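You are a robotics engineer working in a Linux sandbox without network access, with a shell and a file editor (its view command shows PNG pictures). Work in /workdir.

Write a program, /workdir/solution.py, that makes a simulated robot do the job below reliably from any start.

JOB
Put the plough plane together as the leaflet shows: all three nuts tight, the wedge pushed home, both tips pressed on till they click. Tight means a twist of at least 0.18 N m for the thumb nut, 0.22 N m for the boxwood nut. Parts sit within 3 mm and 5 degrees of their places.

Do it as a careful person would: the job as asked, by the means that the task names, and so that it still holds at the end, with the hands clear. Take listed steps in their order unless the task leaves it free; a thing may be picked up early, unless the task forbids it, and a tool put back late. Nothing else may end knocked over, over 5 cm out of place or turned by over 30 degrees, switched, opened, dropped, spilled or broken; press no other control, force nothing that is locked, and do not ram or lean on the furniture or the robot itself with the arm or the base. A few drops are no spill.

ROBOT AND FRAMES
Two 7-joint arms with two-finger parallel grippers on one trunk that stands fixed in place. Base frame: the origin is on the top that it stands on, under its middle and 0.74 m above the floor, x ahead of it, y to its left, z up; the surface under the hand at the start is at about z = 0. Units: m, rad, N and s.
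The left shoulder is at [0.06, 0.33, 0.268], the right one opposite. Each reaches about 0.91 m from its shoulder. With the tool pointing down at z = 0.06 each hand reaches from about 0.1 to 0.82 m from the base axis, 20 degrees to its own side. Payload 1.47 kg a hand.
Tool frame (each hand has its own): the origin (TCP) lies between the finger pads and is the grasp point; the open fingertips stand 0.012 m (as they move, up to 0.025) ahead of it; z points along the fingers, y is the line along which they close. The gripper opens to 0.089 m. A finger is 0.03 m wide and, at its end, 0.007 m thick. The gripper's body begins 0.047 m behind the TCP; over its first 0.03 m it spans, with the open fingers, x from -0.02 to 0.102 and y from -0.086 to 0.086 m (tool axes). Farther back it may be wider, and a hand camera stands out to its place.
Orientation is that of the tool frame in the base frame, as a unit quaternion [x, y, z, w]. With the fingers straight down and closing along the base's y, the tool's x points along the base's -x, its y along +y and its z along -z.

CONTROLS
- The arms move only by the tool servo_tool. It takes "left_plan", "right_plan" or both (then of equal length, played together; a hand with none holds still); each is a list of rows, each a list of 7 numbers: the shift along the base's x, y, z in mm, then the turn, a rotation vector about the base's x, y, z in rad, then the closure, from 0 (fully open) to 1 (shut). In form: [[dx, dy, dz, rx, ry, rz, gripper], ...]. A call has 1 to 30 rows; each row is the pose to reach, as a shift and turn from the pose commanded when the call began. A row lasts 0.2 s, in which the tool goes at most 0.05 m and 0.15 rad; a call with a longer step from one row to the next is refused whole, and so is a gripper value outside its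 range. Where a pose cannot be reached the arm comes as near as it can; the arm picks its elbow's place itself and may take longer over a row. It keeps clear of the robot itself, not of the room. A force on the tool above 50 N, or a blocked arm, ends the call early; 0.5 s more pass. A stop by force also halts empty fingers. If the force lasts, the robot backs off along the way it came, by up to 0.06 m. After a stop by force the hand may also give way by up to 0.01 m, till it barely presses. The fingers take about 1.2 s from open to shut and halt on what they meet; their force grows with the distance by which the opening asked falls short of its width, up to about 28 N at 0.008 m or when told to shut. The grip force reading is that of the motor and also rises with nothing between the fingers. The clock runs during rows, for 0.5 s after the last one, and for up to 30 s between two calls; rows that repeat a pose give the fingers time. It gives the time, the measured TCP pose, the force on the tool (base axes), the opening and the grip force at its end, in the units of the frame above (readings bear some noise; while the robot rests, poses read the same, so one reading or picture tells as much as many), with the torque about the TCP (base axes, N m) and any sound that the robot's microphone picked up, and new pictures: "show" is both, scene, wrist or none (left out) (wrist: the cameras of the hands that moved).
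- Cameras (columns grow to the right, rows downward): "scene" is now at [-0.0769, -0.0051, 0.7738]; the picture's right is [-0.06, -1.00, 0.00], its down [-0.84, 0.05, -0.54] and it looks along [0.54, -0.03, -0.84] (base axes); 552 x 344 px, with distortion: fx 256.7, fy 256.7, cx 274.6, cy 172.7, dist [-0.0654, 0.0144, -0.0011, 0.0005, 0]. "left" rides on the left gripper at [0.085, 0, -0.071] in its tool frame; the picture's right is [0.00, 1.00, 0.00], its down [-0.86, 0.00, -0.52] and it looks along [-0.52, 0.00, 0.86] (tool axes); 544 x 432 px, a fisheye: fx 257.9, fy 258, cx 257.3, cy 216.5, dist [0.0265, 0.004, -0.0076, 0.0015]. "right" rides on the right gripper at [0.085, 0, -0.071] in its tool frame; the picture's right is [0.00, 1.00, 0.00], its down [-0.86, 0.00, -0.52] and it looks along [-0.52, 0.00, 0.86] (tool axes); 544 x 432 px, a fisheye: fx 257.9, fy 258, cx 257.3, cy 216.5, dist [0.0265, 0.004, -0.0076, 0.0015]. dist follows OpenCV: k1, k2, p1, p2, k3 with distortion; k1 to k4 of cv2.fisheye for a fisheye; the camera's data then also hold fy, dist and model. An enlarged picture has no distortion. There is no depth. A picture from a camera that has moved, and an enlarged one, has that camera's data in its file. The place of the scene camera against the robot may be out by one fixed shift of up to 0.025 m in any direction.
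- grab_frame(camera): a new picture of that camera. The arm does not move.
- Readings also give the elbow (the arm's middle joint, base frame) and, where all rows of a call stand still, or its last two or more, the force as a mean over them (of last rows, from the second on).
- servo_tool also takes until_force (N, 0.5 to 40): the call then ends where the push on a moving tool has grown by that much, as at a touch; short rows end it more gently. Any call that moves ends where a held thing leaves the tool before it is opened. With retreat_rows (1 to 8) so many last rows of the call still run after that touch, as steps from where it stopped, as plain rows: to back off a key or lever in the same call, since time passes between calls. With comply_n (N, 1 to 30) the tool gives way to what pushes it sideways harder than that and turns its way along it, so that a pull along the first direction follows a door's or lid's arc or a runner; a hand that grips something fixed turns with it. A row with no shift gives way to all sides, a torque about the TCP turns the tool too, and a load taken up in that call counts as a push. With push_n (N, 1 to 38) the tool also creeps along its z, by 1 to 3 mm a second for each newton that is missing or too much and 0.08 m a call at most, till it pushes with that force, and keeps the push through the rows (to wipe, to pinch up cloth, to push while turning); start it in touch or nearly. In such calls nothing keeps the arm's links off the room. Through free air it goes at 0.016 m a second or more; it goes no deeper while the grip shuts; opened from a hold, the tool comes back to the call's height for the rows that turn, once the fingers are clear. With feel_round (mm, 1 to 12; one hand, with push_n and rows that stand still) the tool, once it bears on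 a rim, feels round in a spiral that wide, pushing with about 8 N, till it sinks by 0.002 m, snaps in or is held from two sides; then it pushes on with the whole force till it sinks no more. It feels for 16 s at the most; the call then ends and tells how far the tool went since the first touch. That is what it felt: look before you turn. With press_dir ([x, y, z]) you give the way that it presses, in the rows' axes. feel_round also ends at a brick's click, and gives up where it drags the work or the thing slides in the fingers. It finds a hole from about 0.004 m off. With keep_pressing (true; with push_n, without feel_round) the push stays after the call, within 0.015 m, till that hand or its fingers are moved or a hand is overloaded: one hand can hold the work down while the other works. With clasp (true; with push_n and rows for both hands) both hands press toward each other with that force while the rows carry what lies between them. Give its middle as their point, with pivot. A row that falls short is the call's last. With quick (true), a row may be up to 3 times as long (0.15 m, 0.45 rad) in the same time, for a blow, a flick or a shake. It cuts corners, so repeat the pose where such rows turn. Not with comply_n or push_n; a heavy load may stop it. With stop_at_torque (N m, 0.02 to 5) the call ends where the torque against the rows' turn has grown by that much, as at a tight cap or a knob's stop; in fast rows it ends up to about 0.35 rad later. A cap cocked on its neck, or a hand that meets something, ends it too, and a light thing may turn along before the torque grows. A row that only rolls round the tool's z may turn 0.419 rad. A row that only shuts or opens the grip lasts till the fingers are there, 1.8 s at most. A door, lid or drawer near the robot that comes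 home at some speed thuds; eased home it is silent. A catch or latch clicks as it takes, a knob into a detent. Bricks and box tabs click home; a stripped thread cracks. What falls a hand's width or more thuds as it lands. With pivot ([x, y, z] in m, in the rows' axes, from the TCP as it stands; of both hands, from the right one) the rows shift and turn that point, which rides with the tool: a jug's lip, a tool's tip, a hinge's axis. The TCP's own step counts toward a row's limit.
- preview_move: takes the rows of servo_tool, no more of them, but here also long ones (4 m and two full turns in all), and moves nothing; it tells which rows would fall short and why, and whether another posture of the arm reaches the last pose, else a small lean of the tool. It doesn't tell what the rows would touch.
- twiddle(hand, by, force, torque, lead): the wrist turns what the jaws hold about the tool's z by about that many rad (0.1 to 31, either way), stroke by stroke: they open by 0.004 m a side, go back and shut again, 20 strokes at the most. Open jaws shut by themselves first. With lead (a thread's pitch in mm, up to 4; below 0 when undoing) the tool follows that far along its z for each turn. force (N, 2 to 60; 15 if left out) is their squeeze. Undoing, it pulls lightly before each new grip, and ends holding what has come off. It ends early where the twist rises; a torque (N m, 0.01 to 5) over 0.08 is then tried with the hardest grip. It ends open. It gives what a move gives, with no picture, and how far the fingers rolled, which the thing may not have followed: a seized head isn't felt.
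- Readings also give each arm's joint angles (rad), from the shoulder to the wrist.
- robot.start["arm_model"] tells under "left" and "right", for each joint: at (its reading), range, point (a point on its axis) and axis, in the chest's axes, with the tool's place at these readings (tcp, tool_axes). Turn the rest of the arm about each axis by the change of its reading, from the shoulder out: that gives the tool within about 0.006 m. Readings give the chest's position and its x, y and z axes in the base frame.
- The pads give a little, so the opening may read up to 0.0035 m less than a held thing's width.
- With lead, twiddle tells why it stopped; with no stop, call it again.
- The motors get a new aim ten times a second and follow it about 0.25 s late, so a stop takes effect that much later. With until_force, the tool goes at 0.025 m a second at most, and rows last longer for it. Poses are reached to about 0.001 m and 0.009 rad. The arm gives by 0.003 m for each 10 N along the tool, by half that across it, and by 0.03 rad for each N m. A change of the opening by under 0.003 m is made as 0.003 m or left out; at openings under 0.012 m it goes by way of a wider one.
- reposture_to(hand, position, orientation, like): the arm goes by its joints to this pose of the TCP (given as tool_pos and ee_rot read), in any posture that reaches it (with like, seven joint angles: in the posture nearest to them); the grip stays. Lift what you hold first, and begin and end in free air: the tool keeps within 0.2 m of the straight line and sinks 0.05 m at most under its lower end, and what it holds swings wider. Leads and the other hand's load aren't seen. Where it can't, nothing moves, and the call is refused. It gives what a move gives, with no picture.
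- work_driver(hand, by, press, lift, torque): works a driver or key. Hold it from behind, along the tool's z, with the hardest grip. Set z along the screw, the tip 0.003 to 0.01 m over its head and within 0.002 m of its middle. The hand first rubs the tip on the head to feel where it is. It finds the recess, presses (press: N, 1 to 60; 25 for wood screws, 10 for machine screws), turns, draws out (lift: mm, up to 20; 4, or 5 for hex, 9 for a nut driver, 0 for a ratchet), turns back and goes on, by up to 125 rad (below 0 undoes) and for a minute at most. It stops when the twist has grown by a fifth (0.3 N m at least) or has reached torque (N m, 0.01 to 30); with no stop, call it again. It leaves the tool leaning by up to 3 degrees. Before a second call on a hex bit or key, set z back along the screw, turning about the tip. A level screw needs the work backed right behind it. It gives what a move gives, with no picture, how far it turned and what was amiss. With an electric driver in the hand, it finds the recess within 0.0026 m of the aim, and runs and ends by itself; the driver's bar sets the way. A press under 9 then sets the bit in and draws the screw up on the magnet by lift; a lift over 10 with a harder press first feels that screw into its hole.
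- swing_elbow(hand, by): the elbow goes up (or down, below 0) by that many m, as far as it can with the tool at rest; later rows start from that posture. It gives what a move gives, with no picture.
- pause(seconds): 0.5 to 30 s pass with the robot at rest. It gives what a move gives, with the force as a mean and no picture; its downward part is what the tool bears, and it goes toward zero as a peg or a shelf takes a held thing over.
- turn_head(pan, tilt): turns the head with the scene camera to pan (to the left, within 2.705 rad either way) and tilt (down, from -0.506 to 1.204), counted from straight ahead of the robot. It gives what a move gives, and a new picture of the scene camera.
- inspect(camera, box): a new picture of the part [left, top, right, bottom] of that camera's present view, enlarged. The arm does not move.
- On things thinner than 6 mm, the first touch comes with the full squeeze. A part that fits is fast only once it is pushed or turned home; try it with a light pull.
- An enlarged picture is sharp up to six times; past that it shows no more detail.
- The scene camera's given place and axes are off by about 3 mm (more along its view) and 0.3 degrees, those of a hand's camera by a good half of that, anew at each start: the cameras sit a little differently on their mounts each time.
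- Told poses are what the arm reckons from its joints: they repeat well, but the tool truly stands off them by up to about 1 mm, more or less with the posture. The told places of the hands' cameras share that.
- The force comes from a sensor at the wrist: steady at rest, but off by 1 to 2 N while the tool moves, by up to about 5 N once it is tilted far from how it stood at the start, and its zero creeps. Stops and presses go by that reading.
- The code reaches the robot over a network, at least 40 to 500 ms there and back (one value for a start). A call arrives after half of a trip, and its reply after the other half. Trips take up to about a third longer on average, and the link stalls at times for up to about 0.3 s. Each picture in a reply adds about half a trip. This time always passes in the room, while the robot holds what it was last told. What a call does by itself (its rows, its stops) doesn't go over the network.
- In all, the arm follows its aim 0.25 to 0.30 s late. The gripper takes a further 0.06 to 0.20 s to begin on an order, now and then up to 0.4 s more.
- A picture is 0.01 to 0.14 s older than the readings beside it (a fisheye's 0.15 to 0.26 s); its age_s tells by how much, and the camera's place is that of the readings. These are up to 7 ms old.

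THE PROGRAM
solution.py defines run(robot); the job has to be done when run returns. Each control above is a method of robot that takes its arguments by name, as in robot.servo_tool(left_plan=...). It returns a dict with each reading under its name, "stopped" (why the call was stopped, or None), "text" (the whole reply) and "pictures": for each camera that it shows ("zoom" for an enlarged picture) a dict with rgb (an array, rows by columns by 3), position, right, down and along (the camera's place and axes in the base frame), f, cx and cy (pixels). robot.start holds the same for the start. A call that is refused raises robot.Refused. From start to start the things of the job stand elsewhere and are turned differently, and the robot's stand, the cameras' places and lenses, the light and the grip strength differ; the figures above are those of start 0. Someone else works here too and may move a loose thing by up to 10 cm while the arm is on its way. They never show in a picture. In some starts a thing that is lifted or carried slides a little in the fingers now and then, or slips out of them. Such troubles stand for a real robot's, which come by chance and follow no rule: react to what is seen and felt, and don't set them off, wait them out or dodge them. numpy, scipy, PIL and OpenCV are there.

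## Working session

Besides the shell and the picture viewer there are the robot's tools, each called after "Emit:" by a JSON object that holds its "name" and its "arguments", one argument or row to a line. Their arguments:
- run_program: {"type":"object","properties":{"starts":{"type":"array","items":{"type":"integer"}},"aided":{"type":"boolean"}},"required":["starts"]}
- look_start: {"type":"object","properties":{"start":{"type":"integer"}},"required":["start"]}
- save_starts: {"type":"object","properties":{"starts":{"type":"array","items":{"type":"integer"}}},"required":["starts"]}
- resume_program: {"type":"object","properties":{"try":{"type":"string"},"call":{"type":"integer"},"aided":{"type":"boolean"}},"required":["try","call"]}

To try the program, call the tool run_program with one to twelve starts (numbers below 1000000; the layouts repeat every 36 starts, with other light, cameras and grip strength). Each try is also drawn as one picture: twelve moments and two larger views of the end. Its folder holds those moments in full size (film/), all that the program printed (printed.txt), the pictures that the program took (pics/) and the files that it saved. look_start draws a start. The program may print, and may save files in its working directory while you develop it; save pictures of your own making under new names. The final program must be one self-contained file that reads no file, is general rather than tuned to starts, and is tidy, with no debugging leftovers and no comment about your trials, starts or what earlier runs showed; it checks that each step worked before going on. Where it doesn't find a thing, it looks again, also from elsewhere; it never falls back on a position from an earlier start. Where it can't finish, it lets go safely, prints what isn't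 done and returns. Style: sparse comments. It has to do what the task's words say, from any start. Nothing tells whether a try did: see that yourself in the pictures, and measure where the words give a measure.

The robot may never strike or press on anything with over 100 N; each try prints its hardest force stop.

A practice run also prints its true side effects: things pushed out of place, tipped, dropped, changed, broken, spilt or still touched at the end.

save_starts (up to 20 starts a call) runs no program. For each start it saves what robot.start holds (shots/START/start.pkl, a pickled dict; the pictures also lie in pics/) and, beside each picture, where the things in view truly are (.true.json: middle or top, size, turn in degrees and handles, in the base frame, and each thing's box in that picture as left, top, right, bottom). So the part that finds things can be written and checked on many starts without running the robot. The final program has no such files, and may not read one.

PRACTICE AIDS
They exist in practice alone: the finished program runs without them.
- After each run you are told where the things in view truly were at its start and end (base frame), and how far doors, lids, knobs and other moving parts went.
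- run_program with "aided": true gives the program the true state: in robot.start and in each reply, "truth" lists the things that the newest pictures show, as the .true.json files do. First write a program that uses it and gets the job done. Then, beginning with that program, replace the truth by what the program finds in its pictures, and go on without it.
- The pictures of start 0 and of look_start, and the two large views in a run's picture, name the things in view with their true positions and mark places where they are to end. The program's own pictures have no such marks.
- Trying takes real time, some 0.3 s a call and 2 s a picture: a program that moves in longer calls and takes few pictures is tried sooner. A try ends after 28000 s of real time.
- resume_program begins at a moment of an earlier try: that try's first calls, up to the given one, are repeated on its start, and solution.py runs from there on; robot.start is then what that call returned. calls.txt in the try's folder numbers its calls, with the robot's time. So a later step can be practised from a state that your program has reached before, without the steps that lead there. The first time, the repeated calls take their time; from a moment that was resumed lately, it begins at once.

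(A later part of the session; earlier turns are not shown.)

```bash
cd /workdir && cat dev/ed.py dev/lib.py dev/dbg.py dev/truth.py build.py dev/mock.py
```

```text
def sub(f,a,b,n=1):
    f='/workdir/dev/'+f+'.py'; s=open(f).read(); assert s.count(a)>=1,(f,a); assert n==0 or s.count(a)==n,(f,a,s.count(a)); open(f,'w').write(s.replace(a,b))
def func(f,name,new):
    """replace a def (method or function) by name"""
    import re
    f='/workdir/dev/'+f+'.py'; s=open(f).read()
    m=list(re.finditer(r'^( *)def '+name+r'\(',s,re.M)); assert len(m)==1,(name,len(m)); m=m[0]; ind=len(m.group(1))
    rest=s[m.end():]; e=re.search(r'\n+(?= {0,%d}[^ \n])'%ind,rest); end=m.end()+(e.start() if e else len(rest.rstrip('\n')))
    open(f,'w').write(s[:m.start()]+new.strip('\n')+s[end:])
import sys,pickle,time,glob,json; sys.path.insert(0,'/workdir')
for f in PIECES if 'PIECES' in globals() else ('a_geom','b_arm','d_shape','e_parts'): exec(compile(''.join(l if '#DBG' not in l or f=='f_find' else '\n' for l in open(f'/workdir/dev/{f}.py')),f'/workdir/dev/{f}.py','exec'))
from mont import mont
np.set_printoptions(precision=2,suppress=True,linewidth=200)
def draw(v,items,scale=1):
    im=v.rgb.copy() if scale==1 else cv2.resize(v.rgb,None,fx=scale,fy=scale,interpolation=cv2.INTER_CUBIC)
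    for sh,po,*rest in items:
        o=Outline(v,sh,po,0.001,*rest)
        if len(o.uv)==0: continue
        for p,s in zip(o.uv,o.support()): cv2.circle(im,tuple(np.int32(((p+.5)*scale-.5)*16)),14,(0,255,0) if s else (255,0,0),-1,cv2.LINE_AA,4)
    return im
def start(s): return pickle.load(open(f'/workdir/shots/{s}/start.pkl','rb'))
def tool(st,h): return Pose(st[h+'_tool_pos'],Rotation.from_quat(st[h+'_ee_rot']).as_matrix())
def loadv(f,err=True):
    d=pickle.load(open(f,'rb')); d['rgb']=cv2.imdecode(d['rgb'],1); v=View(d); K={k.name:k for k in (COLLAR,STOCK,STOP,THUMB,WASHER,NUT,WEDGE,TIP)}
    if 'tool' in d:
        t=Pose(*d['tool'][:2]); t=t.shifted(v.pose.p-t(CAMERA.p)); v.tool=t
        if err: v.pose=v.pose.shifted(t.m@d['lens_error'])
        v.blockers=[(hand_shape(d['tool'][2]),t)]; v.width=d['tool'][2]
    v.parts=[(K[n],Pose(p,m),held,fitted) for n,p,m,held,fitted in d['parts']]; v.room=[None if x is None else Pose(*x) for x in d['room']]
    return v
def note(*a): pass

import pickle as _pk, time as _tm, os as _os, json as _js
from PIL import Image as _Im
np.set_printoptions(precision=2, suppress=True, linewidth=200, floatmode='fixed')
_LOG=open('log.txt','w')
_SEEN=[]; _N=[0]; _T0=_tm.time()
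def log(*a):
    print(*[round(x,2) if isinstance(x,float) else x for x in a],file=_LOG); _LOG.flush()
_SKIP=('left_','right_','chest','head pan','time_s','left joints allow','right joints allow')
def debug_call(rig,name,args,reply):
    _N[0]+=1; rig.truth=reply.get('truth') or getattr(rig,'truth',[])
    if _N[0]==1: _SEEN.extend((t['name'],vec(*t['centre'])) for t in rig.robot.start.get('truth') or [])
    for t in reply.get('truth') or []:
        c=vec(*t['centre'])
        if not any(n==t['name'] and norm(c-p)<.004 for n,p in _SEEN):
            _SEEN.append((t['name'],c))
            if c[2]<.03 or t['tilt']>10: log('    TRUTH new',t['name'],c/MM,'yaw',t['yaw'],'tilt',t['tilt'])
    if name=='inspect': return
    h=args.get('hand') or args.get('camera') or ('left' if 'left_plan' in args else 'right')
    a={k:(len(v) if k.endswith('plan') else np.round(v,3).tolist() if isinstance(v,list) else v) for k,v in args.items() if k not in('hand','orientation','position')}
    extra=[l for l in reply['text'].split('\n') if not l.startswith(_SKIP)]
    s=''
    if h in HANDS and h+'_tool_pos' in reply:
        s=f"p{reply[h+'_tool_pos']} F{reply[h+'_force']} T{reply[h+'_ft_torque']} w{reply[h+'_grip_width']} g{reply[h+'_finger_force']}"
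    log(f"  #{_N[0]} t{reply.get('time_s')} r{_tm.time()-_T0:.0f} {name[:5]} {' '.join(f'{k}={v}' for k,v in a.items())} {s}".replace(', ',','),*extra)
def keep(name,obj):
    _pk.dump(obj,open(name+'.pkl','wb'))
def show(name,rgb):
    _Im.fromarray(rgb).save(name+'.png')
def debug_picture(rig,camera,picture):
    d=dict(picture); d['camera']=camera; d['truth']=getattr(rig,'truth',[])
    if camera in HANDS:
        x=rig.reading(camera); d['tool']=(x.p,x.m,rig.width(camera)); d['lens_error']=rig.lens_error[camera]
    r=rig.room; d['parts']=[(p.kind.name,p.pose.p,p.pose.m,p.held,p.fitted) for p in r.parts]
    d['room']=[None if x is None else (x.p,x.m) for x in (r.fence,r.rack,r.leaflet)]
    d['rgb']=cv2.imencode('.png',d['rgb'])[1]
    keep(f'v{_N[0]:03d}',d)
def overlay(v,name,items):
    im=v.rgb.copy()
    for sh,po,*rest in items:
        o=Outline(v,sh,po,0.001,*rest)
        if len(o.uv)==0: continue
        for p,s in zip(o.uv,o.support()): cv2.circle(im,tuple(np.int32(p*16)),14,(0,255,0) if s else (255,0,0),-1,cv2.LINE_AA,4)
    _Im.fromarray(im).save(f'o{_N[0]:03d}_{name}.jpg',quality=90)
def note(*a): pass
def where():
    import traceback,sys
    return [f'{f.name}:{f.lineno}' for f in traceback.extract_tb(sys.exc_info()[2])][1:]
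def truth_note(rig,kind,pose):
    T=[t for t in getattr(rig,'truth',[]) if kind.name in t['name']]
    if not T: return ''
    t=min(T,key=lambda t:norm(vec(*t['centre'])-pose(kind.middle)))
    return f"[{kind.name[:5]} truth-seen {pose.m.T@(vec(*t['centre'])-pose(kind.middle))/MM if not kind.round else (vec(*t['centre'])-pose(kind.middle))/MM} tilt {t['tilt']}]"
_K={k.name:k for k in (COLLAR,STOCK,STOP,THUMB,WASHER,NUT,WEDGE,TIP)}
_RES=[None]
if RESUME: Job.find_fence=lambda s:None; _search=Job.search; Job.search=lambda s,*a,**k:_search(s,*a,**k) if a or k else None
def checkpoint(job,i):
    rig,room=job.rig,job.room; P=lambda x:None if x is None else (x.p,x.m); Q=lambda x:None if x is None else Pose(*x)
    if RESUME and _RES[0] is None:
        d=_pk.load(open(RESUME,'rb')); _RES[0]=d['i']; _N[0]=d['n']
        room.parts=[]
        for n,p,m,f in d['parts']: room.parts.append(Part(_K[n],Pose(p,m))); room.parts[-1].fitted=f
        room.fence,room.rack,room.leaflet=[Q(x) for x in d['room']]
        for s,(k,pl) in zip(job.seats,d['seats']): s.part=None if k is None else room.parts[k]; s.place=Q(pl)
        job.parked,job.calibrated,rig.lens_error,rig.closure,job.hand,rig.resting=d['misc']
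        rig.lens={}
        for n,(shape,p,m,f,c,model,dist) in d['lens'].items():
            rig.lens[n]=View(dict(rgb=np.zeros(shape,np.uint8),position=p,right=m[:,0],down=m[:,1],along=m[:,2],f=f[0],fy=f[1],cx=c[0],cy=c[1],model=model,dist=dist))
    if _RES[0] is not None and i<_RES[0]: return True
    if ONLY and i not in ONLY: return True
    if STOP_AT is not None and i>STOP_AT: return True
    keep(f'ck{i}',dict(i=i,n=_N[0],parts=[(p.kind.name,p.pose.p,p.pose.m,p.fitted) for p in room.parts],room=[P(x) for x in (room.fence,room.rack,room.leaflet)],
        seats=[(None if s.part is None else room.parts.index(s.part),P(s.place)) for s in job.seats],lens={n:(v.rgb.shape,v.told.p,v.told.m,v.f,v.centre,v.model,v.dist) for n,v in rig.lens.items()},misc=(job.parked,job.calibrated,rig.lens_error,rig.closure,job.hand,rig.resting)))
    log('checkpoint',i,'after call',_N[0])
    if STOP_AT is not None and i>=STOP_AT: return True
    return False
def dump(job,name,**more):
    rig,r=job.rig,job.room
    keep(f'{name}{_N[0]}',dict(state={k:v for k,v in rig.state.items() if k!='pictures'},parts=[(p.kind.name,p.pose.p,p.pose.m,p.held,p.fitted) for p in r.parts],
        room=[None if x is None else (x.p,x.m) for x in (r.fence,r.rack,r.leaflet)],load=rig.load,**more))
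def from_truth(room,things):
    names={'spacer collar':COLLAR,'plough stock':STOCK,'depth stop':STOP,'thumb nut':THUMB,'brass washer':WASHER,'boxwood nut':NUT,'wedge':WEDGE,'arm tip':TIP}
    for t in things:
        yaw=np.radians(t['yaw']); c=vec(*t['centre'])
        if t['name']=='plough fence':
            room.fence=flat([c[0],c[1],0],yaw)*Pose([0,-0.021,0]); room.rack=room.fence*Pose([0.195,-0.07,0])
        elif t['name']=='leaflet': room.leaflet=flat([c[0],c[1],0],yaw)*Pose([0,-0.0965,0])
        elif t['name'] in names:
            k=names[t['name']]; p=flat(c,yaw+np.pi*(k is WEDGE))*Pose(-k.middle)
            if p.p[2]<0.002: p.p[2]=0
            room.parts.append(Part(k,p))
"""python3 build.py [final] [resume=path] [stop=i]"""
import sys,os,re
a=dict(x.split('=') if '=' in x else (x,1) for x in sys.argv[1:])
P=[p for p in('a_geom','b_arm','d_shape','e_parts','c_rig','f_find','g_plan','h_job') if os.path.exists(f'dev/{p}.py')]
src=''.join(open(f'dev/{p}.py').read() for p in P)
if 'final' in a:
    src=''.join(l for l in src.splitlines(True) if '#DBG' not in l)
else:
    src+=f"\nRESUME={os.path.abspath(a['resume']) if 'resume' in a else None!r}\nSTOP_AT={a.get('stop')}\nONLY=[{a.get('only','')}]\n"+open('dev/dbg.py').read()+open('dev/truth.py').read()
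    if 'resume' in a:
        import pickle; print('resume at call',pickle.load(open(a['resume'],'rb'))['n'])
    if 'extra' in a: src+=open(a['extra']).read()
compile(src,'solution.py','exec'); open('solution.py','w').write(src)
"""Kinematic dry run of the planner on saved layouts: python3 dev/mock.py [-v] [-jN] starts...   (-jN: jitter seed N)"""
PIECES=('a_geom','b_arm','d_shape','e_parts','c_rig','f_find','g_plan','h_job')
exec(open('/workdir/dev/lib.py').read())
exec(open('/workdir/dev/data.py').read())
from tab import things
import traceback
VERB='-v' in sys.argv
JIT=[int(x[2:]) for x in sys.argv if x.startswith('-j')]
class Mock:
    class Refused(Exception): pass
    def __init__(s,n):
        s.start=start(n); s.st={k:v for k,v in s.start.items() if k!='pictures'}; s.t=0; s.n=0; s.worst=(1,None); s.notes=[]
    def set(s,h,q):
        p,m=s.job.rig.arms[h].forward(q); s.st[h+'_joint angles']=np.array(q).ravel(); s.st[h+'_tool_pos']=p[0]; s.st[h+'_ee_rot']=Rotation.from_matrix(m[0]).as_quat()
    def reply(s,**k): s.n+=1; return {**s.st,'stopped':None,'text':'heard: snap',**k}
    def servo_tool(s,left_plan=None,right_plan=None,**o):
        stopped=None; fr=[f.name for f in traceback.extract_stack()]
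        for h,plan in(('left',left_plan),('right',right_plan)):
            if plan is None: continue
            assert 1<=len(plan)<=30
            T=s.job.rig.pose(h); q=np.array(s.st[h+'_joint angles']); last=np.zeros(7); Q=[]
            if 'until_force' in o and fr[-5] in('press','drive_wedge','set_tip','start_nut'): plan=plan[:max(1,len(plan)//3)]; stopped='force'
            for r in plan:
                r=np.array(r); assert norm(r[:3]-last[:3])<=50.01 and norm(rotvec(rot(r[3:6])@rot(last[3:6]).T))<=(0.42 if norm(r[:3]-last[:3])<.5 else 0.1501),(r,last,fr)
                s.t+=max(.2,norm(r[:3]-last[:3])/25 if 'until_force' in o else 0); last=r
                q,miss=s.job.rig.arms[h].solve(q,T.p+r[:3]*MM,(rot(r[3:6])@T.m)[None]); Q.append(q[0])
                if miss[0]>.002 or not ((q>s.job.rig.arms[h].low)&(q<s.job.rig.arms[h].high)).all(): s.notes.append(f'SHORT({fr[-5]})')
            c=s.job.rig.clearance(h,np.array(Q)).min()
            if c<s.worst[0] and s.n>3: s.worst=(round(c,3),s.step,h,fr[-5])
            s.set(h,q); w=OPEN*(1-r[6])
            f=sys._getframe()
            while f and not isinstance(f.f_locals.get('grasp'),Grasp): f=f.f_back
            if s.job.carried: w=max(w,s.job.grasp.width)
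            elif r[6]>.99 and 'take' in fr and fr[-4]=='grip': w=f.f_locals['grasp'].width
            s.st[h+'_force']=[0,0,-5 if 'start_nut' in fr and len(plan)==4 and not o else 0]
            s.t+=.9+abs(w-s.st[h+'_grip_width'])*13; s.st[h+'_grip_width']=w
            if VERB: print('   servo',fr[-6:-3],h,len(plan),s.st[h+'_tool_pos'],q[0],round(c,3))
        return s.reply(stopped=stopped)
    def reposture_to(s,hand,position,orientation,like):
        s.t+=4; s.set(hand,np.array(like)); s.jumps=getattr(s,'jumps',0)+1
        if VERB: print('   reposture',hand,np.array(like))
        return s.reply()
    def twiddle(s,**k): s.t+=12; return s.reply(stopped='rose to the torque')
class V: blockers=[]; pose=Pose([0,0,1])
def zoom(rig,*a): rig.robot.t+=.7; return V()
Rig.zoom=zoom
def fit(views,shape,pose,*a,**k): return pose,1.0
Job.lie_of=lambda s,part,view,pose:(pose,1.0)
def _gap(s,seat): seat.part.pose=seat.place; return -0.002
Job.gap=_gap
Job.sight=lambda s,seat:(seat.place,1.0)
def why(rig,h,goal,then):
    arm,here,q0=rig.arms[h],rig.pose(h),rig.joints(h)
    print('  here',here.p,q0,'goal',goal.p,'yaw',round(heading(goal.m[:,0]),2),'tilt',round(goal.tilt,2),'now',rig.clearance(h,q0))
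    sequel=[x for a,b in zip([goal,*then],then) for x in steps(a,b,0.03)]
    c=lambda q: None if q is None else round(float(rig.clearance(h,q).min()),3)
    for hs in(.05,.14,.22):
        r=rig.climb(h,here,q0)[hs]; f=rig.climb(h,goal,arm.postures([goal])[0][0])[hs]; start,end=r[-1],f[-1]; first=r and rig.trace(h,q0,r); print('  ',hs,start.p,end.p,'rise',r and c(first),'fall',bool(f))
        if first is None or not f: continue
        for sw in(0,.45,-.45,.9):
            q1,ok=arm.postures([end],sw)
            if ok[0]:
                sweep=np.linspace(first[-1],q1[0],60); print('     sw',sw,q1[0],'way',round(rig.way_clearance(h,*arm.forward(sweep)).min(),3),'sweep',c(sweep),'fall',c(rig.trace(h,q1,f[::-1]+[goal]+sequel)))
_go=Job.go
def go(self,h,options):
    if '-w' in sys.argv and options and not any(self.rig.plan(h,*o) for o in options[:8]): why(self.rig,h,*options[0])
    return _go(self,h,options)
Job.go=go
_print=print
for n in [int(x) for x in sys.argv[1:] if x[0]!='-']:
    m=Mock(n); job=m.job=Job(m); T=things(n if n%36 else 36) ; T=things(n)+([{'name':'arm tip','centre':[.63,.105,.009],'yaw':0}] if n==0 else []); from_truth(job.room,T); t=time.time(); notes=m.notes
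    if JIT:
        rng=np.random.default_rng(JIT[0]*100+n)
        for p in job.room.parts:
            if p.kind is WASHER or p.pose.p[2]>0: continue
            for k in range(20):
                x=flat(p.pose.p+level(rng.uniform(0,7))*rng.uniform(.03,.1),p.pose.yaw+rng.uniform(-.7,.7)); c=x(p.kind.corners)
                if job.room.near_things(c,p,False).min()>.008 and job.room.far_things(c).min()>.015 and min(norm(x.p-job.rig.arms[h].shoulder*[1,1,0]) for h in HANDS)>.17 and norm(x.p)<.88: p.pose=x; break
    for h in HANDS: m.set(h,m.st[h+'_joint angles']); job.rig.aim[h]=job.rig.reading(h)
    f0=job.shelve
    job.shelve=lambda kind:(notes.append('F'+kind.name[:2]*(kind.name!=m.step)),f0(kind))
    def print(*a,**k):
        if str(a[0]).startswith('With'): notes.append(f'<{a[0]} {[f.name for f in traceback.extract_tb(sys.exc_info()[2])][1:]}>')
        else: _print(*a,**k)
    try:
        m.step='park'; job.park(opposite(job.free_hand)); job.park(job.free_hand)
        for seat in job.seats:
            m.step=seat.kind.name
            if VERB: print(seat.kind.name)
            job.fill(seat); notes.append(job.grasp.hand[0]+(f'{job.grasp.stance[1]}' if job.grasp.stance[1] else '')+(f'/{seat.sweep:.1f}' if seat.sweep else '')+' ')
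        m.step='end'; job.withdraw(job.seats[0])
    except Failed as e: notes.append(f'FAIL {m.step}: {e}')
    _print(n,f't{m.t:.0f} n{m.n} j{getattr(m,"jumps",0)} cpu{time.time()-t:.0f}',m.worst,''.join(dict.fromkeys(notes) if 'FAIL' in notes[-1] else notes)[:700].replace('np.float64',''),flush=True)
```

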